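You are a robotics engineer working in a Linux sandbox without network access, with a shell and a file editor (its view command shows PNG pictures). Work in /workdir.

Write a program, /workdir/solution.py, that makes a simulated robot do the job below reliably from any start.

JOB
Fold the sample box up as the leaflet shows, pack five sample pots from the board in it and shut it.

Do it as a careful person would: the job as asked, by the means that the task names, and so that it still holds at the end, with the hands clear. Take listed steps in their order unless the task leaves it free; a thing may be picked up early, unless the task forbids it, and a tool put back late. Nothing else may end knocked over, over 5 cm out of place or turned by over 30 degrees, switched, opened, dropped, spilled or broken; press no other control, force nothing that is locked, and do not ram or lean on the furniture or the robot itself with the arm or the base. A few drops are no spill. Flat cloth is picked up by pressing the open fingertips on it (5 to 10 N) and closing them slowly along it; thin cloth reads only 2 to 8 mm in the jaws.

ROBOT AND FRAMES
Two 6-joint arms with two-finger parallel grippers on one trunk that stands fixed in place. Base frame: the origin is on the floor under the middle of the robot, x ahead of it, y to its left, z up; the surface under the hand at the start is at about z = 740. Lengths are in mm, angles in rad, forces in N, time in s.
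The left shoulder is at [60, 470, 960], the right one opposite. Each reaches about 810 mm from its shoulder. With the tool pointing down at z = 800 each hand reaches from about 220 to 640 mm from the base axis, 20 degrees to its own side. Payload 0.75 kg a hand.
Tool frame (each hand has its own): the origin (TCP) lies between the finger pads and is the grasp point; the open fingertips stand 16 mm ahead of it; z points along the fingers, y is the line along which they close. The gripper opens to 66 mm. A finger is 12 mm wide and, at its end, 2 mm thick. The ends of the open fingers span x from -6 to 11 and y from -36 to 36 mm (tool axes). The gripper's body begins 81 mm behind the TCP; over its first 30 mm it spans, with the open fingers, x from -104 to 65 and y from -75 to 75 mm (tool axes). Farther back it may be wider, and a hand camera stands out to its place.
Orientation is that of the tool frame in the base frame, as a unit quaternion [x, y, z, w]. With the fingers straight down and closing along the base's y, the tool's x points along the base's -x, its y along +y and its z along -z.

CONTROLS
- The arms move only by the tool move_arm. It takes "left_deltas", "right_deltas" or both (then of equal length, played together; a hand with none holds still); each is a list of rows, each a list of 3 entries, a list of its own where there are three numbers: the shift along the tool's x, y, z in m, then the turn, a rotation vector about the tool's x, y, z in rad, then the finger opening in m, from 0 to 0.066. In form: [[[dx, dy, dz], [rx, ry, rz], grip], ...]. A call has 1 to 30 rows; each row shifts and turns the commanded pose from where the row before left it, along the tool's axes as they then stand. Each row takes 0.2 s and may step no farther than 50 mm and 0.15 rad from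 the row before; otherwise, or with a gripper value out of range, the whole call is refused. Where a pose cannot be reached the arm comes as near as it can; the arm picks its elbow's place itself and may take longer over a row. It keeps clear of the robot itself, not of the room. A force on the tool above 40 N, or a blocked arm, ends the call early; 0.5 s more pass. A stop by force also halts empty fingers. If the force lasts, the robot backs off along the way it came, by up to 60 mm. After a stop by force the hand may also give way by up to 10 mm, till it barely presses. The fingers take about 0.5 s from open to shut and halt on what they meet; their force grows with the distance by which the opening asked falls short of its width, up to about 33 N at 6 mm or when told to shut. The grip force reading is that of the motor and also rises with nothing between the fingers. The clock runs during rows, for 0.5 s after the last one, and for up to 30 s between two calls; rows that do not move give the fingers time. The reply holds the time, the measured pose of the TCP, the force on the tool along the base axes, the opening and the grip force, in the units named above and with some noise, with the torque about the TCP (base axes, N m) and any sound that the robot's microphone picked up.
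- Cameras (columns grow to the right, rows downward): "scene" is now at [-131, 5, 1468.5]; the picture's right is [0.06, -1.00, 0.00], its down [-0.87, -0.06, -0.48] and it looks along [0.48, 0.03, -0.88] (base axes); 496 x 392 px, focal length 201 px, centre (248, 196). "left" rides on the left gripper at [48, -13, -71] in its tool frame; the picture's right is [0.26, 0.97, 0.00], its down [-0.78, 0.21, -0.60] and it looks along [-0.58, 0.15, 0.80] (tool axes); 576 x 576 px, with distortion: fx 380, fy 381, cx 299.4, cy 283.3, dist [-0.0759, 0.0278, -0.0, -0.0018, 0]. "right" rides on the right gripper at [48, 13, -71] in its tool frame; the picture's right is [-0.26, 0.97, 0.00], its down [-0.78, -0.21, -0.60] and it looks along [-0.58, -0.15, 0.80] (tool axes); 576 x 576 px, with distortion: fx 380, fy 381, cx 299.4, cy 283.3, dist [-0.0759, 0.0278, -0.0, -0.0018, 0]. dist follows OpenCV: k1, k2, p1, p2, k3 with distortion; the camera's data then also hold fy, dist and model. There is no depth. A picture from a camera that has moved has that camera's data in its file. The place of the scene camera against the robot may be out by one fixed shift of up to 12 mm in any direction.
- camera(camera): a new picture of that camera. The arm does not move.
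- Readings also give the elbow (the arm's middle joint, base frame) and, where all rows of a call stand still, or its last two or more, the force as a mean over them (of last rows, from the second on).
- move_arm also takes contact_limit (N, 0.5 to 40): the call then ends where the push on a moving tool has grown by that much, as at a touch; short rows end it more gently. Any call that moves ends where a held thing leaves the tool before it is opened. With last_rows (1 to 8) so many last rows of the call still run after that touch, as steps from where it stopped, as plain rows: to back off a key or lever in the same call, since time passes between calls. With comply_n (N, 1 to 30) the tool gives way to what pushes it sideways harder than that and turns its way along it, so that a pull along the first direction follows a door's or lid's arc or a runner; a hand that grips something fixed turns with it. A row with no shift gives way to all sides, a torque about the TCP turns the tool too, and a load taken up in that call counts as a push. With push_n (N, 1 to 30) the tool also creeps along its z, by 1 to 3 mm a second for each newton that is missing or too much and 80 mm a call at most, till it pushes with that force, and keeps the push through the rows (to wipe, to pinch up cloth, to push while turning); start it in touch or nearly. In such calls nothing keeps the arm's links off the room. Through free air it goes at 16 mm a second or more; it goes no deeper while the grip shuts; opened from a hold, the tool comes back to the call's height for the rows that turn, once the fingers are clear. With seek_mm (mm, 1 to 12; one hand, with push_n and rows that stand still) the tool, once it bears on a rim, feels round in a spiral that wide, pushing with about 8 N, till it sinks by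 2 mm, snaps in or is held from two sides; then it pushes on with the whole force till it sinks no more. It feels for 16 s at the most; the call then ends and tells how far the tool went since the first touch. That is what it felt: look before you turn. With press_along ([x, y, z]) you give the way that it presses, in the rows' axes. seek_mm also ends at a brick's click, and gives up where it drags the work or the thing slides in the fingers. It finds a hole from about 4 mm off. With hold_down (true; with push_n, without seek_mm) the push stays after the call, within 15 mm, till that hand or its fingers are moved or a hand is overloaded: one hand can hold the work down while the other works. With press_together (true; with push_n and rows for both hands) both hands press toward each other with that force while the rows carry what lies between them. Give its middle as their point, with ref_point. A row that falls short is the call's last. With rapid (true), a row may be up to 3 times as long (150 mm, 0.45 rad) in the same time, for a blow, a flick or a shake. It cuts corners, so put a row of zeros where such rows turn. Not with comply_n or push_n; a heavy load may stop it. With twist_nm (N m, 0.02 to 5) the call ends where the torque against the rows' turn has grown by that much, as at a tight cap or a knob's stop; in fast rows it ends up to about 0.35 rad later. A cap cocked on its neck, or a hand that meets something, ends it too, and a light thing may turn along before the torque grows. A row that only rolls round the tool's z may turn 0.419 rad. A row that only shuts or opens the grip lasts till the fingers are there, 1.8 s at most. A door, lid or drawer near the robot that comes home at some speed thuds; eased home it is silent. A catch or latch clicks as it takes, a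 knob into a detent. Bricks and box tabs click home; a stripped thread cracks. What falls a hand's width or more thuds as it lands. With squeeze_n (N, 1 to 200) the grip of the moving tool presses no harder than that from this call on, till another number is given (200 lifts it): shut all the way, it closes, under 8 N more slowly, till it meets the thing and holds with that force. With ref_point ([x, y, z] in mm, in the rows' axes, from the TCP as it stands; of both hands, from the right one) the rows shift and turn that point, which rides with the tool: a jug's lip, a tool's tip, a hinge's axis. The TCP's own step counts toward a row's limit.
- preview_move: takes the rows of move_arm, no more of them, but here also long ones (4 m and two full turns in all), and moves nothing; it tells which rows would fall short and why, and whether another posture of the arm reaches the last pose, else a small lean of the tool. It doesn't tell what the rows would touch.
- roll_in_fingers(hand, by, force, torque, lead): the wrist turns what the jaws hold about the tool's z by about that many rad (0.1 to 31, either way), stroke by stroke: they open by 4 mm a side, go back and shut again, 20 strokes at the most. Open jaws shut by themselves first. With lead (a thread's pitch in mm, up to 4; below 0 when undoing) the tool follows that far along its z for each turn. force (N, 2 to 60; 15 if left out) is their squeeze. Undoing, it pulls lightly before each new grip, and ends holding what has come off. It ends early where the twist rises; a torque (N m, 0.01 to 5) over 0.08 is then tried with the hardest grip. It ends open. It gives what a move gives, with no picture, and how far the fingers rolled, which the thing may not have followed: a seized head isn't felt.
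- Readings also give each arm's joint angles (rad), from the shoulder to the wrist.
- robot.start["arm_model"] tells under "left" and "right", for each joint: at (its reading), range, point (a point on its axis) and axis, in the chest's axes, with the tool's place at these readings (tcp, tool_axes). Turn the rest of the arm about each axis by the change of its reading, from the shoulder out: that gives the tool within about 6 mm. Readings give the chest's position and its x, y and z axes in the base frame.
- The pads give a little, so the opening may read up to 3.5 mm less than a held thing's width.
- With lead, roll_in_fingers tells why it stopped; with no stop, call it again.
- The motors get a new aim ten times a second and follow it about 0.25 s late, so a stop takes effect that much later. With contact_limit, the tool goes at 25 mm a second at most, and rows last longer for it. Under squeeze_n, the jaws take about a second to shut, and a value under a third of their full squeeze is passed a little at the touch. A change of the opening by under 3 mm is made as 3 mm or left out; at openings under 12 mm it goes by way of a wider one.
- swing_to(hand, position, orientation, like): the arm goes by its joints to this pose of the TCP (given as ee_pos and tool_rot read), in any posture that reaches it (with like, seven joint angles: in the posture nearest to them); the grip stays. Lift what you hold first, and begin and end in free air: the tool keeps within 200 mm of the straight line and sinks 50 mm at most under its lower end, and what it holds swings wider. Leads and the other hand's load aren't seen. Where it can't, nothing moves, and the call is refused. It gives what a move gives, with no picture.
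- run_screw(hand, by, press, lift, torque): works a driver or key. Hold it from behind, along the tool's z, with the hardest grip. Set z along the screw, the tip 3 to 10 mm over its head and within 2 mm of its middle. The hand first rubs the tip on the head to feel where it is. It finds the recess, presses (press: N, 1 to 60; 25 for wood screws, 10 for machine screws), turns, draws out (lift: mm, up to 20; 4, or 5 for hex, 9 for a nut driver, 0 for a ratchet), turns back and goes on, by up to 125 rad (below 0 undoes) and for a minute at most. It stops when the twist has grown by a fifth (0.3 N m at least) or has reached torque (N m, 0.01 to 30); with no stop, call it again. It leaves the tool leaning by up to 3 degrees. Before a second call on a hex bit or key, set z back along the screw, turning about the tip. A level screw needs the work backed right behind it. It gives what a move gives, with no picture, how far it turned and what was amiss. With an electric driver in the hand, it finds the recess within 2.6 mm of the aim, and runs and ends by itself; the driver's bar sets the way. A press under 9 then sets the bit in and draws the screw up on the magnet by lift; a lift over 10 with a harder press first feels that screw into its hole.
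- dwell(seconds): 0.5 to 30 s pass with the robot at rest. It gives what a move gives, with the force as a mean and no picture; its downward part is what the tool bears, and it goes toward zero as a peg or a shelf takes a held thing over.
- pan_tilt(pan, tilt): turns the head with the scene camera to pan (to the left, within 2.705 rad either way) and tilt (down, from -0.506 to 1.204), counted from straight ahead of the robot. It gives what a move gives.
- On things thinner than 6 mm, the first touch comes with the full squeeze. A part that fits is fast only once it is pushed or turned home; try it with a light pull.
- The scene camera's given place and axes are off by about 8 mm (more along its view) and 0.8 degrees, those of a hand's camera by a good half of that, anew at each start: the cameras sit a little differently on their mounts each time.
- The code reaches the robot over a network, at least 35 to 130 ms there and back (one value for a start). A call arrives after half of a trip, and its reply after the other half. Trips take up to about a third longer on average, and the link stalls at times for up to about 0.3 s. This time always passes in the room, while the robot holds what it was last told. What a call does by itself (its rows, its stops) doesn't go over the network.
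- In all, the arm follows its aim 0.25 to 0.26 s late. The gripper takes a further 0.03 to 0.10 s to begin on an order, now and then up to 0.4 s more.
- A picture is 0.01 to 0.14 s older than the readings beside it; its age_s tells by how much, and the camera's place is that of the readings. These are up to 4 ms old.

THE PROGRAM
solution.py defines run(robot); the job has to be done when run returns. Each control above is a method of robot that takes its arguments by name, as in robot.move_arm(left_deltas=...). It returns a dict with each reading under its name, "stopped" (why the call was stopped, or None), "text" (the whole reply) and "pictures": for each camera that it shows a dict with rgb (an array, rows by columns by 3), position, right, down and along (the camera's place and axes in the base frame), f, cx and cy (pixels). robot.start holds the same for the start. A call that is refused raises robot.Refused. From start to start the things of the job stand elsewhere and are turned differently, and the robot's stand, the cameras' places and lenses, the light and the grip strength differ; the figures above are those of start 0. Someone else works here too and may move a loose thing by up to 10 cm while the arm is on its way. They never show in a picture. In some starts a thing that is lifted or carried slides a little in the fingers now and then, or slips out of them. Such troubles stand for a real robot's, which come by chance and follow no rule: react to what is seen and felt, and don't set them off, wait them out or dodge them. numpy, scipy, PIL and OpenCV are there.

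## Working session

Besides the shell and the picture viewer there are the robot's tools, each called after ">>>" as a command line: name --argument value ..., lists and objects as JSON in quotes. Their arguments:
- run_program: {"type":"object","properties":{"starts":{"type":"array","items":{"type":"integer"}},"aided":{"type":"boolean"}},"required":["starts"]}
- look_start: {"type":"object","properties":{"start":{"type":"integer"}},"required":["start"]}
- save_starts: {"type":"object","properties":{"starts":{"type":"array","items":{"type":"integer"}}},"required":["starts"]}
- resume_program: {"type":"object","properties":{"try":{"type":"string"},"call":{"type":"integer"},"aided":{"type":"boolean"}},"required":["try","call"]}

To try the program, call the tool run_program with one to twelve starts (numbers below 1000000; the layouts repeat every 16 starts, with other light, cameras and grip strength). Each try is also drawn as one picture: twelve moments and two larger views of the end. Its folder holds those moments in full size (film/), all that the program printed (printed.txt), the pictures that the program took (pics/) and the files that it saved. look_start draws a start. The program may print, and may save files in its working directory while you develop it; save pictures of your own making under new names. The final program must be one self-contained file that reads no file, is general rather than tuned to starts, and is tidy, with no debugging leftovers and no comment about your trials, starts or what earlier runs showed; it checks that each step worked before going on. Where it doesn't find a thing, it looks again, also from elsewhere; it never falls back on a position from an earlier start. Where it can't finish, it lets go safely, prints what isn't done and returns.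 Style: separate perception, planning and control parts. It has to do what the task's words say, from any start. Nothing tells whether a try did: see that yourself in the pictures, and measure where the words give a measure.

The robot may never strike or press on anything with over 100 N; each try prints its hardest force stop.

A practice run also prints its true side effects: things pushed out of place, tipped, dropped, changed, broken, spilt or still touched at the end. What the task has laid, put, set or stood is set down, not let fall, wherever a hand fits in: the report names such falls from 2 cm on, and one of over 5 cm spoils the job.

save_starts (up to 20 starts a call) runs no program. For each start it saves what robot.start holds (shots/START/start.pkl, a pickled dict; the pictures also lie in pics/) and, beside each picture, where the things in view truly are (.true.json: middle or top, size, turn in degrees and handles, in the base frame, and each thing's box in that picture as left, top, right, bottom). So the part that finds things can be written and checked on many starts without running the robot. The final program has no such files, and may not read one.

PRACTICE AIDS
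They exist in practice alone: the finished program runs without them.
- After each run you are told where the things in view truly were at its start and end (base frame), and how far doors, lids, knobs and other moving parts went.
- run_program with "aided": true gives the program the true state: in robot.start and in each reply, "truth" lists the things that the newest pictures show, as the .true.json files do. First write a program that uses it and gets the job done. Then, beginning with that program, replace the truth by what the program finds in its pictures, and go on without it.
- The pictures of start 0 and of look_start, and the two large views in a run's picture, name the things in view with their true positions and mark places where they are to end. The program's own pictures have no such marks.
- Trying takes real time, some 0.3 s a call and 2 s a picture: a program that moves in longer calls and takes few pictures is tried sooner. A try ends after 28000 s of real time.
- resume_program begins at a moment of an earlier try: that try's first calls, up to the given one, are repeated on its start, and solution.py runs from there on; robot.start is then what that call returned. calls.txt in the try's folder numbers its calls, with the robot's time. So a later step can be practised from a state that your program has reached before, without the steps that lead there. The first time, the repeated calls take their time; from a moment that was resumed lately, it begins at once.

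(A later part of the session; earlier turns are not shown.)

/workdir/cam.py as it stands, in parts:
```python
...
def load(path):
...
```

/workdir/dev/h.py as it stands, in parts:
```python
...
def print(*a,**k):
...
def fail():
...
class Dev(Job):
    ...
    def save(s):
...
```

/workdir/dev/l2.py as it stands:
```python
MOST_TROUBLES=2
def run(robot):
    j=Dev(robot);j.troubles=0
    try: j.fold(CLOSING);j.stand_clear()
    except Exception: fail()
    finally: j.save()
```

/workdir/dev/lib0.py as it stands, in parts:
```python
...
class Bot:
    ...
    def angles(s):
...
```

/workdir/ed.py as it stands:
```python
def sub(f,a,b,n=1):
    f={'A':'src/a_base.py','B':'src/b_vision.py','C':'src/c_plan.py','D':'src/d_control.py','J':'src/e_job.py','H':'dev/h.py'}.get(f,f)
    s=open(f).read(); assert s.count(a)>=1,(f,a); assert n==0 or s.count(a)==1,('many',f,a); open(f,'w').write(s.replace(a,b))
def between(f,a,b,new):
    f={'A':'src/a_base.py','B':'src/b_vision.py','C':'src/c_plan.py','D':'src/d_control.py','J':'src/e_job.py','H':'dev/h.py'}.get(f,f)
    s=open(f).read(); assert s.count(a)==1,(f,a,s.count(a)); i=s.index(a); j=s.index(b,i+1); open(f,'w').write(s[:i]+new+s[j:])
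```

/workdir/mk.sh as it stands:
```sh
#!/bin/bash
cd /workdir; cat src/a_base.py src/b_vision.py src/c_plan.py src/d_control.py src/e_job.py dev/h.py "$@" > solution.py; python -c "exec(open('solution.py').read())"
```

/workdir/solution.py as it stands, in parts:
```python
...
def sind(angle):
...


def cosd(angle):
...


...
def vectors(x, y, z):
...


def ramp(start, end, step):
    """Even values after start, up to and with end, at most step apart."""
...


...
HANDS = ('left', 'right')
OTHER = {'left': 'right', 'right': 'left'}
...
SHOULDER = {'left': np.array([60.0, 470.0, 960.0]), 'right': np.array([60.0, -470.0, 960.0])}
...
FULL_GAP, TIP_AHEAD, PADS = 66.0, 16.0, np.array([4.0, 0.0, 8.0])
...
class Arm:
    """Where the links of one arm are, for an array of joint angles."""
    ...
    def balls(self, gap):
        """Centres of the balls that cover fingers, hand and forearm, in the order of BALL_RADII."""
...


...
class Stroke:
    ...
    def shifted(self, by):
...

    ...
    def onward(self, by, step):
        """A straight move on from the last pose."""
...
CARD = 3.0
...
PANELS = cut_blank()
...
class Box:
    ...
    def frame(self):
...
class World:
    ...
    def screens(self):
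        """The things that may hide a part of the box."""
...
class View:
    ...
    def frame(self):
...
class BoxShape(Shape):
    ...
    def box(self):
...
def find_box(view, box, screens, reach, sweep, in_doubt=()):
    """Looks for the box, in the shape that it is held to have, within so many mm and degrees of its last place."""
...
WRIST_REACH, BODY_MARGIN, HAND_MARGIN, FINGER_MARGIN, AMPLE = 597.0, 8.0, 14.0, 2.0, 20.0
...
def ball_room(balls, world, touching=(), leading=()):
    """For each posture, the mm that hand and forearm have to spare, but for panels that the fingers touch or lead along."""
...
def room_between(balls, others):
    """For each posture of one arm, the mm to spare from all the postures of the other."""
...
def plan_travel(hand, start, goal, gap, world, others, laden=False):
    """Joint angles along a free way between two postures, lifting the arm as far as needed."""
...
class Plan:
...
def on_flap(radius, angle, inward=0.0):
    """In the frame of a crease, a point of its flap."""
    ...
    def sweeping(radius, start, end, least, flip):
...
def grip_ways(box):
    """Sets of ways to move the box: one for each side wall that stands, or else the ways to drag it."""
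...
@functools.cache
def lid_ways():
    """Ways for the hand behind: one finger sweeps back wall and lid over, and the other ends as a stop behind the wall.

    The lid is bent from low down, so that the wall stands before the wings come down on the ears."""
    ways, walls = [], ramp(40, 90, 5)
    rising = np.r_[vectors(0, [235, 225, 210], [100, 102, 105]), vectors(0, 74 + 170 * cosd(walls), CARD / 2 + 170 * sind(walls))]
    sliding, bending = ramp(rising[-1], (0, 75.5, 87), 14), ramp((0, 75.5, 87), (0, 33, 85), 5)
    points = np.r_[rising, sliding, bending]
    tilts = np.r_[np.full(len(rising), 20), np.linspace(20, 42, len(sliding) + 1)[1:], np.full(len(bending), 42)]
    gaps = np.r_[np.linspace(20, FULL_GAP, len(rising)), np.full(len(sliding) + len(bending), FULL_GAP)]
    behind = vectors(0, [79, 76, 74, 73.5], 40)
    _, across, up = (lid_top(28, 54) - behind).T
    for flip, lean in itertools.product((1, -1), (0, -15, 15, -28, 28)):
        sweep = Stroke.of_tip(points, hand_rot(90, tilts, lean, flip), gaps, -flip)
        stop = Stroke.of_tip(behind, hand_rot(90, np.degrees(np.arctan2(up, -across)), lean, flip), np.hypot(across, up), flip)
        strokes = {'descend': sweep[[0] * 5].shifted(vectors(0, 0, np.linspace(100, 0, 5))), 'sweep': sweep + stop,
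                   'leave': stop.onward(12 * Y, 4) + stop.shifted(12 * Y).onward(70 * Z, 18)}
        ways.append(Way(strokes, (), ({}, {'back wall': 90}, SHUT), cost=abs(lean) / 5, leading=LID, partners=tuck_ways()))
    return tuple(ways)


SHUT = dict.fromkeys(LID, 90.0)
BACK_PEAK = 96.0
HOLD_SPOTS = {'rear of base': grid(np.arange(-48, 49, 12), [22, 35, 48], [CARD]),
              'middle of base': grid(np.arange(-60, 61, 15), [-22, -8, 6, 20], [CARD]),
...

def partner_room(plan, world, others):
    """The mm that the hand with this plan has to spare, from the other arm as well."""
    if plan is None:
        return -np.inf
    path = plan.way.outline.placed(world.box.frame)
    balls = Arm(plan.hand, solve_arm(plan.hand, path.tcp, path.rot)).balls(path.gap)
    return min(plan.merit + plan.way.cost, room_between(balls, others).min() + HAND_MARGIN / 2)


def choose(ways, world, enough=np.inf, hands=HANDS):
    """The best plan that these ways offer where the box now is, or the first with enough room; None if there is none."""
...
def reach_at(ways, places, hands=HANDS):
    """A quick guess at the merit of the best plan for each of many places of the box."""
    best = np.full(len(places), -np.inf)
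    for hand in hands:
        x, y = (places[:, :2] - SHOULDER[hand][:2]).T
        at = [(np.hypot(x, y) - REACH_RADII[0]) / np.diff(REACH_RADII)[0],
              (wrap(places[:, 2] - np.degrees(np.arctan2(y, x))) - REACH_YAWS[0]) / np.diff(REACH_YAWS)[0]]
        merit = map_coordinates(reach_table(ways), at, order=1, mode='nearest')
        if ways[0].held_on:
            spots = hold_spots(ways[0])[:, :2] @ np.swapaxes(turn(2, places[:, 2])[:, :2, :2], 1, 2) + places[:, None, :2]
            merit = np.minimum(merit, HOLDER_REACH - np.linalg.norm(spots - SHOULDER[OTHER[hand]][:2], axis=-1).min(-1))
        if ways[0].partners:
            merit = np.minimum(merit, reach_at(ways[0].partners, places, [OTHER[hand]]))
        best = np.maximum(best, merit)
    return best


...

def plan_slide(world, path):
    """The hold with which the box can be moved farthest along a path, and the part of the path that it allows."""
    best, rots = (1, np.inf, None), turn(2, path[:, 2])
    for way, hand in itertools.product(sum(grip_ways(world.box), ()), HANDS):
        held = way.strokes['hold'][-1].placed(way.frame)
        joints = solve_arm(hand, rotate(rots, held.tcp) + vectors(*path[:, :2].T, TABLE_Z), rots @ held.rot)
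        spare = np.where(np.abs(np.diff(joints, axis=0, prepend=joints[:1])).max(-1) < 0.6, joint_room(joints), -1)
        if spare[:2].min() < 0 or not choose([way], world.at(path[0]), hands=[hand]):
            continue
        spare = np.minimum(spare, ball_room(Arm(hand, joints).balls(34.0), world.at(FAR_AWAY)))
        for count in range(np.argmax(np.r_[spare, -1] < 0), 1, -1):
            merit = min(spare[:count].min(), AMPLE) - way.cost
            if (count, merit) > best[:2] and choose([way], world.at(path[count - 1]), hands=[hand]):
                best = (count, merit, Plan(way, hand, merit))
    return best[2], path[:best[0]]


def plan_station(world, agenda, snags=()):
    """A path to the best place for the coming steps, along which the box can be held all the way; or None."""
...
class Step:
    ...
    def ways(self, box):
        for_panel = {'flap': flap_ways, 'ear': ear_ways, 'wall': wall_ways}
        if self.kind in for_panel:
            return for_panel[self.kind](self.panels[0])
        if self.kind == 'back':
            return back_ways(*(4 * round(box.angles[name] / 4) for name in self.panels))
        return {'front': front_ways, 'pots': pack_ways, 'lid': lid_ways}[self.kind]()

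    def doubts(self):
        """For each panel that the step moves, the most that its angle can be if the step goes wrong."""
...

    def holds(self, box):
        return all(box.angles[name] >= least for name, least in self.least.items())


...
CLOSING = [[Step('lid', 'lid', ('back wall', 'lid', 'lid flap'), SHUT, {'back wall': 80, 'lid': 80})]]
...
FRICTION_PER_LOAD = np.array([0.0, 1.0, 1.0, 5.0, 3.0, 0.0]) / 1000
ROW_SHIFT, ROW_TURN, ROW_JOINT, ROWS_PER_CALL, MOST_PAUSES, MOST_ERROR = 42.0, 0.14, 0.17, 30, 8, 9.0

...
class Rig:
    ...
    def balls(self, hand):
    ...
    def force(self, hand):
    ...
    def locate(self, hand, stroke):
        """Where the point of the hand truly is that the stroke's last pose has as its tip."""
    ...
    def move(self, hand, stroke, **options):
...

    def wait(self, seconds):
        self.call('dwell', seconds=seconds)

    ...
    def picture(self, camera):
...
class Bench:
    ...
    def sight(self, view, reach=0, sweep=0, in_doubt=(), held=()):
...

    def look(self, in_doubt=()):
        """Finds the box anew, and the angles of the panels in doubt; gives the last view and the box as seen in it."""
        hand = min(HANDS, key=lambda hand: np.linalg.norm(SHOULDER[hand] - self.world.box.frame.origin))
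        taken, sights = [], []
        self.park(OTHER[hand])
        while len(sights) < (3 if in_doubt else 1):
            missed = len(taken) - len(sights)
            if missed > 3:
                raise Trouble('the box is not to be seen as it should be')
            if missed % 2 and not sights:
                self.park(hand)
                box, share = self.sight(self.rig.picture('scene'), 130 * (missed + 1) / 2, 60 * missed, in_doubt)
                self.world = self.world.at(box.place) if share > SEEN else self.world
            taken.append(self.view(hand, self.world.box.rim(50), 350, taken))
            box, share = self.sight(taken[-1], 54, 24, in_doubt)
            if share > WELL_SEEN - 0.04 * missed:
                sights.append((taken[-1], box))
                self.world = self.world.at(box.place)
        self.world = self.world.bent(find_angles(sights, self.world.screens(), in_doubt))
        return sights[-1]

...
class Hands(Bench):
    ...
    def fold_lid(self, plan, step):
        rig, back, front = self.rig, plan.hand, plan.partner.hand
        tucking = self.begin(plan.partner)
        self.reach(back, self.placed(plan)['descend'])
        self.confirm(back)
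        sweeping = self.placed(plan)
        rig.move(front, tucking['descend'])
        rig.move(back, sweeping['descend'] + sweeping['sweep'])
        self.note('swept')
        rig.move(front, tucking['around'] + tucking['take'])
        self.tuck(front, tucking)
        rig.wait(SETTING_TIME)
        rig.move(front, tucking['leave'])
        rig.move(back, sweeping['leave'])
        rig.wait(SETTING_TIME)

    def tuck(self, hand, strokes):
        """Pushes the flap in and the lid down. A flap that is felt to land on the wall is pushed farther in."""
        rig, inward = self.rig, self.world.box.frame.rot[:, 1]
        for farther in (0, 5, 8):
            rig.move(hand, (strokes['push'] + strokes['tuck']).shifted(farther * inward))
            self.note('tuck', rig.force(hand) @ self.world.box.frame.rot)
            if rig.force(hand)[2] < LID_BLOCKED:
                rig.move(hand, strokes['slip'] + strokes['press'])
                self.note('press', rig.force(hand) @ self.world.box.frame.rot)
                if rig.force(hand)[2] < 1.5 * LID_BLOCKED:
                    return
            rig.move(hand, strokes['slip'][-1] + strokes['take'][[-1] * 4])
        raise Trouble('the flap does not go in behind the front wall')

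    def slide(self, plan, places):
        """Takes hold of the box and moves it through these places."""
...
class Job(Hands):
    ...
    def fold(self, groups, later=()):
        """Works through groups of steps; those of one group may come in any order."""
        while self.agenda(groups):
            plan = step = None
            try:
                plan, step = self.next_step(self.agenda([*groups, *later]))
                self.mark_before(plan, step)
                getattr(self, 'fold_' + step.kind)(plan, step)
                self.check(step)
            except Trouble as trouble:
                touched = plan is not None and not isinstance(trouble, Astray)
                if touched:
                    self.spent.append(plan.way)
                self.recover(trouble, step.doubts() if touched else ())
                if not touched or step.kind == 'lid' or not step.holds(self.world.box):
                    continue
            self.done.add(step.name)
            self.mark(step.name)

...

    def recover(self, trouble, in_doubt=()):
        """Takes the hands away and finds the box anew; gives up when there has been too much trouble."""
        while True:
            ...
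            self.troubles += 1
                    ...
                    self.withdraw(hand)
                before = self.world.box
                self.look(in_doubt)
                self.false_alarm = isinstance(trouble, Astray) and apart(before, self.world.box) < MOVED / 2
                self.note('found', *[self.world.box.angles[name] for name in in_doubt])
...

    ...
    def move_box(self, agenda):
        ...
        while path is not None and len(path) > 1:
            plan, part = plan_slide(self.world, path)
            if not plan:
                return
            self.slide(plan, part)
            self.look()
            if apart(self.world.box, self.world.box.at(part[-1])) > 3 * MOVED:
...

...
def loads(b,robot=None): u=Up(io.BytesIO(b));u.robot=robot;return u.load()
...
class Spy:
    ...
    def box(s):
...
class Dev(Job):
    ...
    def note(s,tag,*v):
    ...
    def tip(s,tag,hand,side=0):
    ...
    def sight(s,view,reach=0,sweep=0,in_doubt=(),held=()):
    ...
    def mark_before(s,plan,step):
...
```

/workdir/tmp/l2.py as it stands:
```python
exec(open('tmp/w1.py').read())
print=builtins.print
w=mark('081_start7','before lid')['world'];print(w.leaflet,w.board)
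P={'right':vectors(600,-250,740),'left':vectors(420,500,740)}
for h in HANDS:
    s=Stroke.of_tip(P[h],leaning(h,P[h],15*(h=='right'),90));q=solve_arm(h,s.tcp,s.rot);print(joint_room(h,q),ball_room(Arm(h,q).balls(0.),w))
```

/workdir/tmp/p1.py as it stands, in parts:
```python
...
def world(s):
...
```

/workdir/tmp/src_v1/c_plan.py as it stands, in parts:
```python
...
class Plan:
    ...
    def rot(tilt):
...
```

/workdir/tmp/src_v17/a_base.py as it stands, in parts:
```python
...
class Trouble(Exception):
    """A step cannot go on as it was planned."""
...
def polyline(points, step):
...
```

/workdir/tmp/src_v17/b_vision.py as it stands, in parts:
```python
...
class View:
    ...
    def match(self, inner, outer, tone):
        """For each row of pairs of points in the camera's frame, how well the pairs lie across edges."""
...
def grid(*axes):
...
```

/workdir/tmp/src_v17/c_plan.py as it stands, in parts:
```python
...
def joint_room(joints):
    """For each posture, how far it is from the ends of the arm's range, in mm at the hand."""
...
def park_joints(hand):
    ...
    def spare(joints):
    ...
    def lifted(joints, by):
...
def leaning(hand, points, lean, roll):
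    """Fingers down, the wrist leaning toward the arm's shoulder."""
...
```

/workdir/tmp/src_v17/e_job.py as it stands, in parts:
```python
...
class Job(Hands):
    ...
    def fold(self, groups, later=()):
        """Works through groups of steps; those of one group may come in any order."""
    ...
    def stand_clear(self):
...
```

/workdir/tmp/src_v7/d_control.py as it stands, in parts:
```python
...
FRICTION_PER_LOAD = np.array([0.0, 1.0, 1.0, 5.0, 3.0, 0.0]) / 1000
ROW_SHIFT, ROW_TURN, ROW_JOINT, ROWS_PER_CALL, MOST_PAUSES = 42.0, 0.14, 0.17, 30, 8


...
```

```bash
cd /workdir && grep -h TROUBLE runs/10[4-9]_*/out.txt runs/11[02]_*/out.txt | sed 's/|.*//; s/row [0-9]*//; s/[0-9.]* N//' | cut -c1-110 | sort | uniq -c | sort -rn; for f in runs/10[4-9]_*/out.txt runs/11[02]_*/out.txt; do n=$(grep -c "== before front wall" $f); [ $n -gt 1 ] && echo $f $n; done; ls runs/111_start69 | head -20; cat runs/111_start69/printed.txt
```

```text
     51    TROUBLE no pot is in sight and in reach 
     42    TROUBLE the edge has slipped off the finger 
     40    TROUBLE the left hand was stopped: stopped in  (left hand): the force on the tool passed its limit at  (the
     21    TROUBLE the box is not where it was 
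     15    TROUBLE there is no free way for the left arm 
     13    TROUBLE the pot is not between the fingers 
      9    TROUBLE the left hand does not press where it should 
      9    TROUBLE the box has not followed the hand 
      8    TROUBLE the wall is not between the fingers 
      8    TROUBLE the right front ear may not have stayed 
      8    TROUBLE the front wall cannot be reached 
      6    TROUBLE the left back ear may not have stayed 
      6    TROUBLE the flap is not between the fingers 
      6    TROUBLE the box is not to be seen as it should be 
      5    TROUBLE the right hand was stopped: stopped in  (right hand): the arm was blocked; the commanded pose is no
      5    TROUBLE the lid cannot be reached 
      5    TROUBLE the flap does not go in behind the front wall 
      5    TROUBLE a pot is not where it was 
      4    TROUBLE the inner wall has not come down 
      4    TROUBLE a pot has moved 
      3    TROUBLE the lid may not have stayed 
      2    TROUBLE the left front ear may not have stayed 
      1    TROUBLE the right back ear may not have stayed 
      1    TROUBLE the left hand was stopped: stopped in  (left hand): the held thing left the tool; the commanded pos
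      1    TROUBLE the left hand has not come down where it should 
      1    TROUBLE the inner wall is not between the fingers 
      1    TROUBLE the fingers do not come to stand level 
runs/104_start3/out.txt 3
runs/104_start4/out.txt 3
runs/104_start8/out.txt 2
runs/107_start17/out.txt 2
runs/107_start19/out.txt 5
runs/107_start23/out.txt 2
runs/107_start26/out.txt 5
runs/107_start27/out.txt 4
runs/108_start35/out.txt 2
runs/108_start40/out.txt 3
runs/108_start45/out.txt 2
runs/110_start56/out.txt 2
runs/112_start77/out.txt 2
calls.txt
film
film.png
pics
printed.txt
solution.py
Giving up: the tabs have not clicked. Not done: front wall, left lid wing, right lid wing, lid flap, back wall, pots, lid.
```

```bash
cd /workdir && cat > tmp/fwstat.py <<'E'
import re,glob,sys
for f in sorted(glob.glob('runs/1*_start*/out.txt')):
    if int(f.split('/')[1][:3])<int(sys.argv[1]): continue
    L=open(f).read().split('\n')
    for i,l in enumerate(L):
        m=re.match(r"== before front wall('*) call (\d+) t \d+ (\S+)",l)
        if not m: continue
        out=[]
        for l2 in L[i+1:i+60]:
            if l2.startswith('=='): break
            t=l2.split()
            if not t: continue
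            a=' '.join(x for x in t if re.match('(FW|WT|IW):\d',x))
            if t[0]=='seat': out.append('s'+t[1])
            elif t[0]=='rock': out.append('r'+t[2]+' '+a)
            elif t[0] in('stood','rolled'): out.append(t[0][:2]+' '+a)
            elif t[0]=='the': out.append('g'+l2.split('|')[0].split()[-1]+' '+a)
            elif t[0]=='SOUND': out.append('*')
            elif t[0]=='sheared': out.append('.')
            elif t[0]=='TROUBLE': out.append('!!'+' '.join(t[1:7]))
        print(f.split('/')[1][:3]+f.split('/')[1][9:],m[1],m[2],m[3],L[i-1].split()[-3][0],L[i-1].split()[-2],'|'.join(out).replace(':','').replace('|.','.').replace('|*','*'))
E
python tmp/fwstat.py 107 2>/dev/null | cut -c1-230
```

```text
10717  243 414,130,-137 l 3 s0.9|r-10.0 IW7|r-8.0 WT15 IW39|r-7.4 IW51|!!the left hand was stopped stopped|g1.8 
10717 ' 298 345,221,143 l 0 s-0.1|st FW60 WT10 IW39|g2.2 FW33 IW12|g3.8 FW35 WT66 IW33|ro FW90 WT96 IW49|g8.4 WT70 IW110.*..
10719  230 459,105,-135 l 3 s0.7|!!the left hand was stopped stopped
10719 ' 263 458,100,-135 l 2 s0.9|r-8.4 WT3 IW7|r-7.6 WT19 IW37|r-6.0 IW50|!!the left hand was stopped stopped|g1.8 
10719 '' 317 455,104,-135 l 2 s0.9|!!the left hand was stopped stopped
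10719 ''' 347 452,100,-135 l -1 s1.0|!!the left hand was stopped stopped|g1.8 |g1.8 |!!the front wall cannot be reached|g1.8 
10719 '''' 419 340,188,115 l 1 s0.0|st FW60 WT13 IW38|g2.2 FW34 WT1 IW9|g3.6 FW38 WT68 IW28|ro FW90 WT97 IW49|g8.4 WT70 IW110.*..
10721  251 443,102,-149 l -1 s0.7|r-9.8 WT3|r-8.7 WT6|r-8.7 IW4|st FW73 WT19 IW12|g2.2 FW40 IW2|g2.2 FW43 WT79 IW8|ro FW90 WT97 IW49|g8.5 WT70 IW110.*..
10722  245 336,207,133 l 2 s0.1|r-4.6 WT29 IW15|st FW69 WT21 IW8|g2.2 FW34 WT6|g2.3 FW37 WT85 IW7|ro FW90 WT98 IW47|g8.3 WT71 IW109.*..
10723  214 340,192,127 l 2 s-0.4|r-3.6 WT28 IW17|st FW68 WT20 IW10|g2.2 FW38 WT4|g2.2 FW36 WT81 IW12|!!the left hand was stopped stopped
10723 ' 257 340,191,127 l 3 ro FW91 WT98 IW47|g8.4 WT70 IW110*...
10726  269 329,219,161 l 10 s0.4|r-5.0 WT32 IW14|r-4.7 WT44|st FW68 WT33 IW5|g3.8 FW36 WT11|g2.2 FW38 WT88 IW2|ro FW91 WT99 IW45|g13.2 WT71 IW102|!!the inner wall has not come
10726 ' 312 328,218,161 l 9 !!the left hand was stopped stopped|g2.0 
10726 '' 350 327,217,166 l 5 ro FW88 WT69 IW74|g24.5 WT46 IW111|!!the inner wall has not come|g2.0 
10726 ''' 403 333,221,152 l 4 !!the box is not where it
10726 '''' 423 333,221,152 l 4 ro FW88 WT64 IW82|g8.5 FW90 WT70 IW110.*..
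10727  262 453,111,-139 l 4 s0.7|r-8.4 WT8|r-7.0 WT36 IW16|r-5.3 WT44|!!the left hand was stopped stopped|g1.7 
10727 ' 318 448,120,-139 l 4 s0.9|!!the left hand was stopped stopped|g2.0 |g2.0 |!!the front wall cannot be reached
10727 '' 379 457,111,-138 l 4 s0.7|!!the left hand was stopped stopped
10727 ''' 411 453,106,-137 l 3 s0.8|st FW61 WT39 IW13|g3.6 FW34 WT11 IW1|g2.5 FW41 WT76 IW12|ro FW91 WT98 IW47|g8.4 WT71 IW109*...
10728  228 328,219,149 l 6 s-0.3|r-3.6 WT32 IW15|st FW72 WT22 IW8|g2.5 FW36 WT6 IW1|g2.3 FW37 WT91 IW3|ro FW91 WT98 IW47|g8.3 WT71 IW110*...
10729  330 331,201,119 l -2 s0.1|r-3.9 WT29 IW16|st FW70 WT20 IW8|g2.3 FW35 WT5 IW0|g2.3 FW38 WT82 IW9|ro FW90 WT98 IW47|g8.2 WT71 IW109.*..
10730  289 348,169,116 l -2 s-0.1|r-3.0 WT30 IW15|st FW70 WT21 IW8|g2.4 FW34 WT6|g2.2 WT89 IW4|ro FW91 WT98 IW47|g8.4 WT71 IW109.*..
10731  272 335,219,151 l 5 s0.2|r-4.6 WT32 IW15|st FW73 WT23 IW6|g2.3 FW39 WT2|g2.3 WT87 IW2|ro FW91 WT98 IW47|g8.4 WT71 IW109.*..
10832  265 328,195,151 l 13 s-0.4|r-4.2 WT30 IW16|st FW71 WT21 IW8|g2.2 FW35 WT4|g2.5 FW38 WT85 IW6|ro FW91 WT98 IW47|g8.4 WT71 IW109.*..
10834  296 320,198,176 l 15 s0.4|r-4.0 WT25 IW19|st FW71 WT19 IW13|g2.3 FW33 WT7 IW4|g2.3 FW36 WT87 IW8|ro FW91 WT98 IW46|g8.2 WT71 IW109.*..
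10835  239 440,123,-135 l 2 s0.6|r-9.6 WT4 IW3|r-7.7 WT22 IW29|r-6.7 WT9 IW41|!!the left hand was stopped stopped|g2.0 
10835 ' 296 452,115,-136 l 2 s0.9|st FW59 WT18 IW39|g2.2 FW34 WT3 IW8|g3.1 FW38 WT74 IW22|ro FW90 WT97 IW49|g8.5 WT71 IW109.*..
10836  256 388,123,-143 l 11 s0.5|r-11.0 WT6|r-8.2 WT35 IW14|r-7.7 WT47|st FW65 WT38 IW10|g2.4 FW37 WT4 IW0|g2.4 WT88 IW5|ro FW91 WT98 IW47|g8.4 WT71 IW109*...
10837  265 335,222,120 l 0 s0.4|r-4.3 WT31 IW15|st FW71 WT22 IW5|g2.3 FW37 WT4|g2.5 WT83 IW6|ro FW91 WT98 IW46|g8.2 WT71 IW109*...
10839  254 351,194,121 l 5 s-0.7|r-4.3 WT30 IW15|st FW70 WT21 IW8|g2.2 FW36 WT4|g2.2 WT84 IW8|ro FW91 WT98 IW47|g8.4 WT71 IW109*...
10840  253 335,176,144 l 12 s0.1|r-3.8 WT32 IW15|st FW70 WT24 IW6|g2.7 FW34 WT6|g2.7 FW38 WT84 IW6|ro FW91 WT98 IW45|g22.4 FW89 WT89 IW74|!!the inner wall has not come
10840 ' 302 346,182,144 l 11 !!the box is not where it
10840 '' 316 346,182,144 l 11 ro FW89 WT81 IW64|g8.4 WT71 IW109.*..
10841  292 350,198,121 l 5 s0.0|r-4.1 WT31 IW14|st FW69 WT23 IW6|g2.3 FW34 WT7|g2.3 WT89 IW4|ro FW90 WT97 IW51|g8.5 WT71 IW109*...
10843  267 443,130,-141 l 5 s0.6|r-11.4 WT8 IW2|r-8.4 WT38 IW18|r-8.4 WT50|st FW56 WT44 IW14|g2.5 FW33 WT8 IW2|g3.0 FW40 WT74 IW13|ro FW90 WT98 IW48|g8.6 WT71 IW109*...
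10845  287 486,129,-147 l 1 s0.6|r-4.3 WT22 IW22|st FW69 WT16 IW15|g2.2 FW30 WT6 IW5|g2.2 FW32 WT80 IW16|!!the left hand was stopped stopped|g1.9 
10845 ' 346 470,124,-138 l 2 ro FW90 WT98 IW47|g8.1 WT70 IW110.*..
10846  283 345,194,119 l 1 s-0.4|r-3.5 WT32 IW15|st FW70 WT23 IW6|g2.2 FW36 WT5|g2.2 WT86 IW5|ro FW91 WT98 IW48|g8.2 WT71 IW109.*..
10847  310 384,173,136 l 12 s-0.2|r-4.2 WT29 IW16|st FW70 WT21 IW9|g2.3 FW38 WT3|g2.3 WT86 IW6|ro FW91 WT98 IW47|g8.2 WT71 IW109*...
10935 ' 253 454,120,-135 l 2 s0.7|r-3.9 WT16 IW32
11049  283 439,115,-139 l 4 s0.8|r-10.5 WT5|r-8.0 WT31 IW16|r-5.1 WT41|st FW64 WT35 IW12|g2.6 FW32 WT9 IW1|g2.6 FW39 WT79 IW10|ro FW90 WT98 IW54|g8.6 WT71 IW109*...
11051  245 456,124,-138 l 3 s1.2|s1.1|r-9.3 |r-9.2 IW9|r-7.9 WT14 IW41|st FW67 WT10 IW32|g2.3 FW34 IW11|g3.6 FW37 WT70 IW25|ro FW88 WT95 IW48|g8.6 WT71 IW109*...
11053  273 444,92,-147 l 4 s1.0|r-10.2 |r-9.4 WT7|r-7.8 FW2 WT34 IW17|st FW71 WT25 IW10|g2.4 FW38 WT3 IW1|g2.2 FW39 WT86 IW6|ro FW91 WT98 IW48|g8.3 WT71 IW109.*..
11054  253 351,196,126 l 7 s0.3|r-3.7 WT23 IW25|st FW70 WT15 IW15|g2.2 FW37 WT2 IW3|g2.5 WT82 IW13|ro FW90 WT98 IW48|g8.4 WT70 IW110*...
11055  244 350,195,123 l 5 s-0.4|r-4.4 WT30 IW15|st FW70 WT22 IW6|g2.6 FW36 WT5|g2.2 WT84 IW7|ro FW91 WT98 IW48|g8.5 WT71 IW109*...
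11056  271 363,175,138 l 12 s0.0|r-4.8 WT30 IW16|r-5.9 WT40|r-2.6 WT49|st FW56 WT42 IW12|g2.2 FW32 WT10 IW3|g2.2 FW36 WT88 IW5|!!the left hand was stopped stopped
11056 ' 319 360,174,138 l 12 ro FW90 WT98 IW46|g8.1 WT70 IW110.*..
11058  314 342,195,146 l 12 s0.0|r-4.5 WT30 IW15|st FW70 WT21 IW8|g2.1 FW34 WT6|g2.4 FW38 WT83 IW7|ro FW91 WT98 IW47|g8.1 WT70 IW110.*..
11059  305 471,119,-145 l 1 s0.9|r-4.7 WT18 IW28|st FW72 WT13 IW19|g2.3 FW33 WT4 IW7|g2.9 FW39 WT74 IW17|ro FW89 WT94 IW52|g8.4 WT71 IW110.*..
11060  237 383,177,131 l 10 s-0.7|r-2.7 WT30 IW15|st FW69 WT22 IW6|g2.4 FW34 WT6|g2.4 WT88 IW6|ro FW91 WT98 IW46|g8.4 WT71 IW109*...
11061  291 479,131,-146 l 0 s0.8|r-4.2 WT30 IW16|st FW69 WT23 IW10|g2.2 FW33 WT8 IW1|g2.2 FW40 WT79 IW9|ro FW91 WT98 IW46|g8.4 WT70 IW110*...
11062  282 335,202,129 l -2 s-0.1|r-3.3 WT23 IW24|st FW70 WT15 IW14|g2.2 FW32 WT5 IW4|g2.4 FW36 WT83 IW11|ro FW91 WT98 IW48|g8.4 WT71 IW109.*..
11063  325 335,196,149 l 11 s0.1|r-5.2 WT30 IW15|r-4.9 WT37 IW16|r-2.3 WT42|st FW62 WT34 IW11|g3.4 FW34 WT10 IW1|g2.2 FW36 WT90 IW5|ro FW91 WT98 IW46|g8.5 WT71 IW109.*..
11269  240 393,178,-143 l 5 s0.5|r-3.8 WT32 IW14|st FW71 WT23 IW6|g2.4 FW35 WT5|g2.6 FW37 WT83 IW7|ro FW90 WT98 IW46|g8.4 WT71 IW109.*..
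11276  284 368,188,133 l 9 s-0.6|r-3.4 WT29 IW18|st FW72 WT20 IW10|g2.3 FW36 WT4 IW2|g2.3 FW38 WT88 IW5|ro FW90 WT98 IW47|g8.5 WT70 IW110*...
11277  280 448,150,-135 l 0 s1.2|s0.7|r-9.3 |r-9.0 |r-9.3 |st |g0.0 |!!the inner wall is not between|g1.9 
11277 ' 343 451,128,-134 l 2 s1.1|r-4.1 WT15 IW33|st FW71 WT10 IW24|g2.5 FW35 WT0 IW8|g2.8 FW39 WT75 IW18|ro FW91 WT98 IW46|g8.4 WT71 IW109.*..
11278  250 322,216,123 l -5 s0.4|r-4.6 WT21 IW26|st FW71 WT14 IW16|g2.2 FW37 WT2 IW3|g2.5 WT83 IW12|ro FW90 WT98 IW48|g8.2 WT70 IW110.*..
11279  287 405,159,128 l 12 s0.3|r-4.4 WT31 IW15|st FW70 WT22 IW6|g2.4 FW36 WT4|g2.4 WT90 IW2|ro FW91 WT98 IW46|g8.2 WT71 IW109.*..
11283  251 422,158,-134 l 0 s0.6|r-8.7 WT5|r-7.4 WT28 IW18|r-5.7 WT34 IW25|st FW61 WT28 IW19|g2.3 FW32 WT6 IW2|g2.3 FW35 WT80 IW13|ro FW90 WT98 IW49|g8.5 WT70 IW110.*..
11285  285 336,221,120 l 1 s0.1|r-3.8 WT32 IW15|st FW70 WT23 IW5|g2.4 FW36 WT4|g2.2 WT86 IW5|ro FW91 WT98 IW47|g8.2 WT70 IW110.*..
11288  281 321,203,148 l 6 s0.0|r-4.8 WT32 IW14|r-4.4 WT42|st FW66 WT33 IW6|g2.4 FW32 WT8|g2.4 FW35 WT90 IW3|ro FW91 WT98 IW46|g8.4 WT71 IW109*...
```

```bash
cd /workdir && head -5 runs/111_start69/calls.txt; grep -n -i "stop\|click" runs/111_start69/calls.txt | head -30; python - <<'E'
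import re
L=open('/workdir/runs/111_start69/calls.txt').read().split('\n')
s=''
for l in L[200:480]:
    t=l.split()
    if len(t)>3: s+= {'move_arm':'m','swing_to':'S','dwell':'w','camera':f'C[{t[0]}] '}.get(t[3],t[3])
print(s)
E
ls runs/111_start69/pics | grep png | tr '\n' ' ' | cut -c 500-1500
```

```text
1 0.8 s swing_to
2 4.6 s move_arm
3 5.4 s swing_to
4 8.1 s move_arm
5 9.1 s dwell
mmmmwmmmmwmmmmwmmwC[219] mmSwC[224] mmmwC[229] mSwC[233] mmmwC[238] mwC[241] mSwC[245] mmmmmmmmwC[255] mSwC[259] mmmmmwC[266] mSmmSwC[273] mmmmmmmmmwmmmwmmmwmmwmmmwmmmmSmSmmmwC[310] mmwC[314] mwC[317] mmwC[321] mwC[324] mSwC[328] mmmmmwC[335] mSmmSwC[342] mmmmmmmSmSmmmwC[357] mmwC[361] mwC[364] mmwC[368] mwC[371] mwC[374] mSwC[378] mmmmmmwC[386] mwC[389] mwC[392] mmwC[396] mSwC[400] mmmmmmwC[408] mSwC[412] mmmmmwC[419] mSmmSwC[426] mSmSmmmwC[435] mSmmSwC[442] mmmmmmmmmmmmmmmmmmmmmSmSmmmwC[471] mmwC[475] mwC[478] mw
109_left.png 110_left.png 1116_left.png 1131_left.png 1135_left.png 1138_left.png 1141_scene.png 1145_left.png 1152_left.png 1159_left.png 1174_left.png 1178_left.png 1181_left.png 1184_scene.png 1190_left.png 1204_left.png 1208_left.png 1211_left.png 1214_scene.png 1220_left.png 1234_left.png 1238_left.png 1241_left.png 1244_scene.png 1248_left.png 1255_left.png 1262_left.png 1277_left.png 1281_left.png 1284_left.png 1287_scene.png 1291_left.png 1298_left.png 1305_left.png 141_left.png 145_left.png 167_left.png 173_left.png 194_left.png 198_left.png 220_left.png 225_left.png 229_left.png 232_left.png 238_left.png 259_left.png 264_left.png 269_left.png 273_left.png 279_left.png 282_scene.png 286_left.png 297_right.png 301_right.png 308_right.png 316_right.png 355_right.png 360_right.png 363_right.png 367_right.png 371_scene.png 375_right.png 382_right.png 389_right.png 405_right.png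 409_right.png 413_right.png 417_right.png 420_right.png 423_scene.png 427_right.png 435_right.png 438_sce
```

```bash
cd /workdir && cat > tmp/e.py <<'E'
from ed import *
# --- travel
between('C','''    def lifted(joints, by):''','''def leaning(''','''    def least_spare(*postures):
        return spare(polyline(postures, 0.06)).min()

    def way_out(joints):
        options = joints + grid((-0.2, 0, 0.2), (0, -0.15, -0.3), (-0.3, 0, 0.3), [0], [0], [0])
        options = options[joint_room(options) >= min(joint_room(joints), 0)]
        return max(options, key=lambda option: (min(least_spare(joints, option), needed), spare(option[None])[0]))

    def routes(first, last):
        lifts = sorted(itertools.product((0, 0.12, 0.25, 0.4, 0.6), repeat=2), key=sum)
        drawn_in = [np.r_[end[0], park_joints(hand)[1:3], end[3:]] for end in (first, last)]
        for middle, (one, other) in itertools.product(([], drawn_in), lifts):
            yield [start, first, first - one * np.eye(6)[1], *middle, last - other * np.eye(6)[1], last, goal]

    ends = spare(np.array([start, goal])).min()
    for needed, detour in itertools.product((min(6.0, ends - 1), min(0.0, ends - 3)), (False, True)):
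        for route in routes(*map(way_out, (start, goal))) if detour else routes(start, goal):
            route = [posture for posture, before in zip(route, [np.inf, *route]) if np.any(posture != before)]
            if least_spare(*route) >= needed:
                return polyline([*route, goal][:max(len(route), 2)], 0.17)[1:]
    raise Trouble(f'there is no free way for the {hand} arm')


''')
E
python -c "exec(open('tmp/e.py').read())"; sed -n '/^def plan_travel/,/^def leaning/p' src/c_plan.py
```

```text
def plan_travel(hand, start, goal, gap, world, others, laden=False):
    """Joint angles along a free way between two postures, lifting the arm as far as needed."""
    def spare(joints):
        arm = Arm(hand, joints)
        balls = arm.balls(gap)
        rooms = [ball_room(balls, world), room_between(balls, others)]
        if laden:
            solids = [TABLE, *world.fixtures(), *world.box.solids().values()]
            rooms += [solid.distance(arm.tcp + arm.rot @ PADS) - 1.5 * POT_RADIUS for solid in solids]
        return np.min(rooms, axis=0)

    def least_spare(*postures):
        return spare(polyline(postures, 0.06)).min()

    def way_out(joints):
        options = joints + grid((-0.2, 0, 0.2), (0, -0.15, -0.3), (-0.3, 0, 0.3), [0], [0], [0])
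        options = options[joint_room(options) >= min(joint_room(joints), 0)]
        return max(options, key=lambda option: (min(least_spare(joints, option), needed), spare(option[None])[0]))

    def routes(first, last):
        lifts = sorted(itertools.product((0, 0.12, 0.25, 0.4, 0.6), repeat=2), key=sum)
        drawn_in = [np.r_[end[0], park_joints(hand)[1:3], end[3:]] for end in (first, last)]
        for middle, (one, other) in itertools.product(([], drawn_in), lifts):
            yield [start, first, first - one * np.eye(6)[1], *middle, last - other * np.eye(6)[1], last, goal]

    ends = spare(np.array([start, goal])).min()
    for needed, detour in itertools.product((min(6.0, ends - 1), min(0.0, ends - 3)), (False, True)):
        for route in routes(*map(way_out, (start, goal))) if detour else routes(start, goal):
            route = [posture for posture, before in zip(route, [np.inf, *route]) if np.any(posture != before)]
            if least_spare(*route) >= needed:
                return polyline([*route, goal][:max(len(route), 2)], 0.17)[1:]
    raise Trouble(f'there is no free way for the {hand} arm')


def leaning(hand, points, lean, roll):
```

```bash
cd /workdir && cat > tmp/e.py <<'E'
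from ed import *
between('C','''    def least_spare(*postures):''','''def leaning(''','''    def least_spare(postures):
        return spare(polyline(postures, 0.06)).min()

    def way_out(joints):
        options = joints + grid((-0.2, 0, 0.2), (0, -0.15, -0.3), (-0.3, 0, 0.3), [0], [0], [0])
        options = options[joint_room(options) >= min(joint_room(joints), 0)]
        return max(options, key=lambda option: (min(least_spare([joints, option]), needed), spare(option[None])[0]))

    def lifting(first, last):
        lifts = sorted(itertools.product((0, 0.12, 0.25, 0.4, 0.6), repeat=2), key=sum)
        drawn_in = [np.r_[end[0], park_joints(hand)[1:3], end[3:]] for end in (first, last)]
        for middle, (one, other) in itertools.product(([], drawn_in), lifts):
            yield [first, first - one * np.eye(6)[1], *middle, last - other * np.eye(6)[1], last]

    def routes():
        yield from lifting(start, goal)
        for route in lifting(way_out(start), way_out(goal)):
            yield [start, *route, goal]

    at_ends = spare(np.array([start, goal])).min()
    for needed in (min(6.0, at_ends - 1), min(0.0, at_ends - 3)):
        for route in routes():
            if least_spare(route) >= needed:
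                return polyline(route, 0.17)[1:]
    raise Trouble(f'there is no free way for the {hand} arm')


''')
# --- slide ways that failed
sub('C','def plan_slide(world, path):','def plan_slide(world, path, spent=()):')
sub('C','''    for way, hand in itertools.product(sum(grip_ways(world.box), ()), HANDS):
        held = way''','''    for way, hand in itertools.product(sum(grip_ways(world.box), ()), HANDS):
        cost, held = way.cost + AMPLE * spent.count(way), way''')
sub('C','''            merit = min(spare[:count].min(), AMPLE) - way.cost
''','''            merit = min(spare[:count].min(), AMPLE) - cost
''')
sub('J','''            plan, part = plan_slide(self.world, path)
            if not plan:
                return
            self.slide(plan, part)
''','''            plan, part = plan_slide(self.world, path, self.spent)
            if not plan:
                return
            self.spent.append(plan.way)
            self.slide(plan, part)
            self.spent.pop()
''')
# --- lid
sub('C','''def lid_ways():
    """Ways for the hand behind: one finger sweeps back wall and lid over, and the other ends as a stop behind the wall.

    The lid is bent from low down, so that the wall stands before the wings come down on the ears."""
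    ways, walls = [], ramp(40, 90, 5)
    rising = np.r_[vectors(0, [235, 225, 210], [100, 102, 105]), vectors(0, 74 + 170 * cosd(walls), CARD / 2 + 170 * sind(walls))]
    sliding, bending = ramp(rising[-1], (0, 75.5, 87), 14), ramp((0, 75.5, 87), (0, 33, 85), 5)
    points = np.r_[rising, sliding, bending]
    tilts = np.r_[np.full(len(rising), 20), np.linspace(20, 42, len(sliding) + 1)[1:], np.full(len(bending), 42)]
    gaps = np.r_[np.linspace(20, FULL_GAP, len(rising)), np.full(len(sliding) + len(bending), FULL_GAP)]
    behind''','''def lid_ways(creased):
    """Ways for the hand behind: one finger sweeps back wall and lid over, and the other ends as a stop behind the wall.

    The wall has to stand before the wings come down on the ears. So the lid is bent from low down, and a lid that is
    creased already is not touched till the wall stands."""
    ways, walls, bent = [], ramp(40, 90, 5), (0, 33, 85)
    if creased:
        points, tilts = polyline([(0, 150, 38), (0, 100, 38), (0, 75.5, 42), (0, 75.5, 55), bent], 5), 42
        gaps = np.clip((82 - points[:, 1]) / cosd(tilts), 8, FULL_GAP)
    else:
        rising = np.r_[vectors(0, [235, 225, 210], [100, 102, 105]), on_flap(170, walls)[:, [1, 0, 2]] * (1, -1, 1) + 74 * Y]
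        sliding, bending = ramp(rising[-1], (0, 75.5, 87), 14), ramp((0, 75.5, 87), bent, 5)
        points = np.r_[rising, sliding, bending]
        tilts = np.interp(range(len(points)), len(rising) - 1 + np.array([0, len(sliding)]), [20, 42])
        gaps = np.interp(range(len(points)), [0, len(rising) - 1], [20, FULL_GAP])
    behind''')
sub('C','''        rising = np.r_[vectors(0, [235, 225, 210], [100, 102, 105]), on_flap(170, walls)[:, [1, 0, 2]] * (1, -1, 1) + 74 * Y]
''','''        rising = np.r_[vectors(0, [235, 225, 210], [100, 102, 105]), PANELS['back wall'].frame.out(on_flap(170, walls))]
''')
sub('C',"""'sweep': sweep + stop,
                   'leave'""","""'sweep': sweep, 'stop': stop,
                   'leave'""")
sub('C','''        return {'front': front_ways, 'pots': pack_ways, 'lid': lid_ways}[self.kind]()
''','''        if self.kind == 'lid':
            return lid_ways(box.angles['back wall'] + box.angles['lid'] > 78)
        return {'front': front_ways, 'pots': pack_ways}[self.kind]()
''')
sub('C','''def partner_room(plan, world, others):
    """The mm that the hand with this plan has to spare, from the other arm as well."""''','''def bracing_room(hand, places):
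    """What an arm is worth as a stop for the box at these places: it gives way most readily by turning at its base."""
    x, y = (SHOULDER[hand][:2] - places[..., :2]).T
    lever = x * cosd(places[..., 2]) + y * sind(places[..., 2])
    return np.maximum(AMPLE * (1 - (lever / SOFT_LEVER) ** 2), 1)


def partner_room(plan, world, others):
    """The mm that the hand with this plan has to spare, from the other arm as well."""''')
sub('C','''    return min(plan.merit + plan.way.cost, room_between(balls, others).min() + HAND_MARGIN / 2)
''','''    return min(plan.merit + plan.way.cost, room_between(balls, others).min() + HAND_MARGIN / 2,
               bracing_room(plan.hand, world.box.place))
''')
sub('C','''            merit = np.minimum(merit, reach_at(ways[0].partners, places, [OTHER[hand]]))
''','''            merit = np.min([merit, reach_at(ways[0].partners, places, [OTHER[hand]]), bracing_room(OTHER[hand], places)], axis=0)
''')
sub('C','''BACK_PEAK = 96.0
''','''SPRUNG_OPEN = {'back wall': 51.0, 'lid': 48.0, 'lid flap': 62.0}
BACK_PEAK, SOFT_LEVER = 96.0, 540.0
''')
sub('C','''    def holds(self, box):''','''    def guesses(self):
        """Angles that are likely if the step goes wrong."""
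        return (SPRUNG_OPEN, SHUT) if self.kind == 'lid' else ()

    def holds(self, box):''')
sub('D','''    def wait(self, seconds):''','''    def insist(self, hand, stroke, along):
        """Plays a stroke, and pushes on along a line by as much as the hand has given way; gives the lead that it took."""
        lead = 0.0
        self.move(hand, stroke)
        for _ in range(3):
            short = (stroke.tip[-1] - self.locate(hand, stroke)) @ along
            if short < 2.5 or lead >= MOST_LEAD:
                break
            more = min(short, MOST_LEAD - lead)
            self.move(hand, stroke.shifted(lead * along).onward(more * along, 3))
            lead += more
        return lead * along

    def wait(self, seconds):''')
sub('D','MOST_PAUSES, MOST_ERROR = 42.0, 0.14, 0.17, 30, 8, 9.0','MOST_PAUSES = 42.0, 0.14, 0.17, 30, 8\nMOST_ERROR, MOST_LEAD = 9.0, 20.0')
sub('J','''        rig.move(back, sweeping['descend'] + sweeping['sweep'])
        self.note('swept')
''','''        rig.move(back, sweeping['descend'] + sweeping['sweep'])
        lead = rig.insist(front, tucking['descend'][-1], self.world.box.frame.rot[:, 1])
        rig.move(back, sweeping['stop'])
        self.note('swept', np.linalg.norm(lead))
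''')
sub('J','''            rig.move(hand, (strokes['push'] + strokes['tuck']).shifted(farther * inward))
            self.note('tuck', rig.force(hand) @ self.world.box.frame.rot)
''','''            lead = rig.insist(hand, strokes['push'].shifted(farther * inward), inward)
            rig.move(hand, strokes['tuck'].shifted(farther * inward + lead))
            self.note('tuck', rig.force(hand) @ self.world.box.frame.rot, np.linalg.norm(lead))
''')
# --- looking with guesses
sub('J','''    def look(self, in_doubt=()):
        """Finds the box anew, and the angles of the panels in doubt; gives the last view and the box as seen in it."""
''','''    def look(self, in_doubt=(), guesses=()):
        """Finds the box anew, and the angles of the panels in doubt; gives the last view and the box as seen in it."""
        def seek(view, reach, sweep):
            guessed = [find_box(view, self.world.box.bent(angles), self.world.screens(), reach, sweep) for angles in guesses]
            return max([self.sight(view, reach, sweep, in_doubt), *guessed], key=lambda found: found[1])

''')
sub('J',"box, share = self.sight(self.rig.picture('scene'), 130 * (missed + 1) / 2, 60 * missed, in_doubt)","box, share = seek(self.rig.picture('scene'), 130 * (missed + 1) / 2, 60 * missed)")
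sub('J',"box, share = self.sight(taken[-1], 54, 24, in_doubt)","box, share = seek(taken[-1], 54, 24)\n            self.note('sought', share, box.place)")
sub('J','''                touched = plan is not None and not isinstance(trouble, Astray)
                if touched:
                    self.spent.append(plan.way)
                self.recover(trouble, step.doubts() if touched else ())
                if not touched or step.kind == 'lid' or not step.holds(self.world.box):
                    continue
''','''                if plan is None or isinstance(trouble, Astray):
                    self.recover(trouble)
                    continue
                self.spent.append(plan.way)
                self.recover(trouble, step.doubts(), step.guesses())
                if not step.holds(self.world.box) or (step.kind == 'lid' and not step.holds(before)):
                    continue
''')
sub('J','''                self.mark_before(plan, step)
''','''                before = self.world.box
                self.mark_before(plan, step)
''')
sub('J','''        """Works through groups of steps; those of one group may come in any order."""''','''        """Works through groups of steps; those of one group may come in any order.

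        A lid that seems shut after some trouble is pressed home once more."""''')
sub('J','def recover(self, trouble, in_doubt=()):','def recover(self, trouble, in_doubt=(), guesses=()):')
sub('J','self.look(in_doubt)','self.look(in_doubt, guesses)')
E
python -c "exec(open('tmp/e.py').read())"; ./mk.sh dev/l2.py; cat > tmp/t2.py <<'E'
import pickle,builtins,time
old={};exec(''.join(open(f'/workdir/tmp/src_v17/{n}.py').read() for n in ('a_base','b_vision','c_plan')),old)
exec(open('/workdir/solution.py').read())
a=old['lid_ways']()[3].strokes;b=lid_ways(False)[3].strokes;n=b['sweep']+b['stop']
builtins.print(len(a['sweep']),len(n),np.abs(a['sweep'].tcp-n.tcp).max(),np.abs(a['sweep'].rot-n.rot).max(),np.abs(a['sweep'].grip-n.grip).max())
m=pickle.load(open('/workdir/runs/112_start78/marks.pkl','rb'))
st,T=loads(m[list(m)[-1]][2]);w=st['world'];rig=st['rig']
goal=np.array([-0.27, 0.81, 1.07, 0.08, 0.92, -0.22]);others=Arm('right',park_joints('right')).balls(66.)[None]
for dq in (0,.01,.02,.03):
    t=time.time();g=goal+[dq,0,0,0,0,0]
    try: old['plan_travel']('left',park_joints('left'),g,66.,w,others);o='ok'
    except Exception as e: o='fail'
    r=plan_travel('left',park_joints('left'),g,66.,w,others);builtins.print(o,len(r),ball_room(Arm('left',r).balls(66.),w).round(),time.time()-t)
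for r,k in (('112_start85',"before lid"),('112_start85',"before lid''"),('112_start77',"before lid'")):
    w=loads(pickle.load(open(f'/workdir/runs/{r}/marks.pkl','rb'))[k][2])[0]['world']
    p=choose(CLOSING[0][0].ways(w.box),w,15);builtins.print(w.box.place,w.box.angles['lid'],p and (p.merit,p.way.cost,p.partner.merit),bracing_room('right',w.box.place))
    builtins.print('   ->',plan_station(w,CLOSING)[-1])
E
python tmp/t2.py
```

```text
33 33 7.105427357601002e-15 0.0 0.0
fail 20 [297. 331. 361. 361. 374. 383. 384. 361. 339. 316. 290. 261. 236. 222. 213. 217. 217. 122.  45.   3.] 1.8943581581115723
fail 20 [297. 331. 361. 361. 374. 383. 384. 361. 339. 316. 290. 261. 236. 220. 211. 214. 214. 118.  39.  -1.] 1.832566738128662
fail 20 [297. 331. 361. 361. 374. 383. 384. 361. 339. 316. 289. 261. 235. 218. 209. 211. 211. 114.  33.  -6.] 1.8471996784210205
fail 20 [297. 331. 361. 361. 374. 383. 384. 361. 339. 316. 289. 261. 234. 217. 208. 208. 208. 110.  27.  -9.] 1.8767125606536865
[424.1 109.9  32. ] 6.521739130434782 (np.float64(-2.0), 3.0, 14.4) 1.0
   -> [394.1 109.9 -23. ]
[426.6 104.   34. ] 50.0 (np.float64(-2.0), 3.0, 14.4) 1.0
   -> [426.6  89.  -26. ]
[394.5 150.6  31.1] 47.826086956521735 (np.float64(-2.0), 3.0, np.float64(11.486470306158163)) 1.0
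   -> [319.5 150.6   6.1]
```

```bash
cd /workdir && cat > dev/l4.py <<'E'
MOST_TROUBLES=4
class Lab(Dev):
    def move_box(s,agenda): pass
def run(robot):
    j=Lab(robot);j.troubles=0
    try: j.fold(CLOSING);j.stand_clear()
    except Exception: fail()
    finally: j.save()
E
./mk.sh dev/l4.py
```

```text
(no output)
```

>>> resume_program --try "112_start85" --call 625 --aided true

```text
start 85: the program ran to its end; ended at 1982 s after 209 calls; force stops 0; side effects: none; picture: runs/114_start85/film.png
truly, at the start (base frame, mm): sample box middle [301.0, 221.0, 741.0], turned 27.0 degrees; sample pot middle [240.0, -67.0, 761.0], turned 65.0 degrees; sample box inside top [300.0, 223.0, 743.0], turned 27.0 degrees; sample pot middle [318.0, -219.0, 761.0], turned -3.0 degrees; sample pot middle [370.0, -144.0, 761.0], turned 14.0 degrees; sample pot middle [331.0, -69.0, 761.0], turned 48.0 degrees; sample pot middle [279.0, -143.0, 761.0], turned 31.0 degrees; sample box front wall middle [345.0, 133.0, 741.0], turned to -0.0 degrees (shut 90.0, open 0.0); sample box wall top middle [358.0, 108.0, 741.0], turned to -0.0 degrees (shut 90.0, open 0.0); sample box inner wall middle [370.0, 84.0, 741.0], turned to -0.0 degrees (shut 90.0, open 0.0); sample box left front ear middle [234.0, 75.0, 741.0], turned to -0.0 degrees (shut 90.0, open 0.0); sample box left side middle [188.0, 164.0, 741.0], turned to 0.0 degrees (shut 90.0, open 0.0); sample box right front ear middle [458.0, 189.0, 741.0], turned to -0.0 degrees (shut 90.0, open 0.0); board middle [315.0, -125.0, 744.0], turned 27.0 degrees; sample box right side middle [413.0, 278.0, 741.0], turned to 0.0 degrees (shut 90.0, open 0.0); sample box back wall middle [256.0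, 309.0, 741.0], turned to -0.0 degrees (shut 90.0, open 0.0)
truly, at the end (base frame, mm): sample box inside top [431.0, 78.0, 743.0], turned 45.0 degrees
truly, parts that move: sample box front wall turns from 90 (shut) to 0 (open) degrees: -0 at the start, -0 to 90.5 on the way, 89.4 at the end; sample box wall top turns from 90 (shut) to 0 (open) degrees: -0 at the start, -0 to 83.6 on the way, 83.6 at the end; sample box inner wall turns from 90 (shut) to 0 (open) degrees: -0 at the start, -0 to 96.4 on the way, 95.5 at the end; sample box left front ear turns from 90 (shut) to 0 (open) degrees: -0 at the start, -0 to 89.6 on the way, 89.6 at the end; sample box left side turns from 90 (shut) to 0 (open) degrees: 0 at the start, 0 to 89.2 on the way, 89.2 at the end; sample box right front ear turns from 90 (shut) to 0 (open) degrees: -0 at the start, -0 to 90 on the way, 89.6 at the end; sample box right side turns from 90 (shut) to 0 (open) degrees: 0 at the start, 0 to 89.2 on the way, 89.2 at the end; sample box back wall turns from 90 (shut) to 0 (open) degrees: -0 at the start, -0 to 90.6 on the way, 87.5 at the end
```

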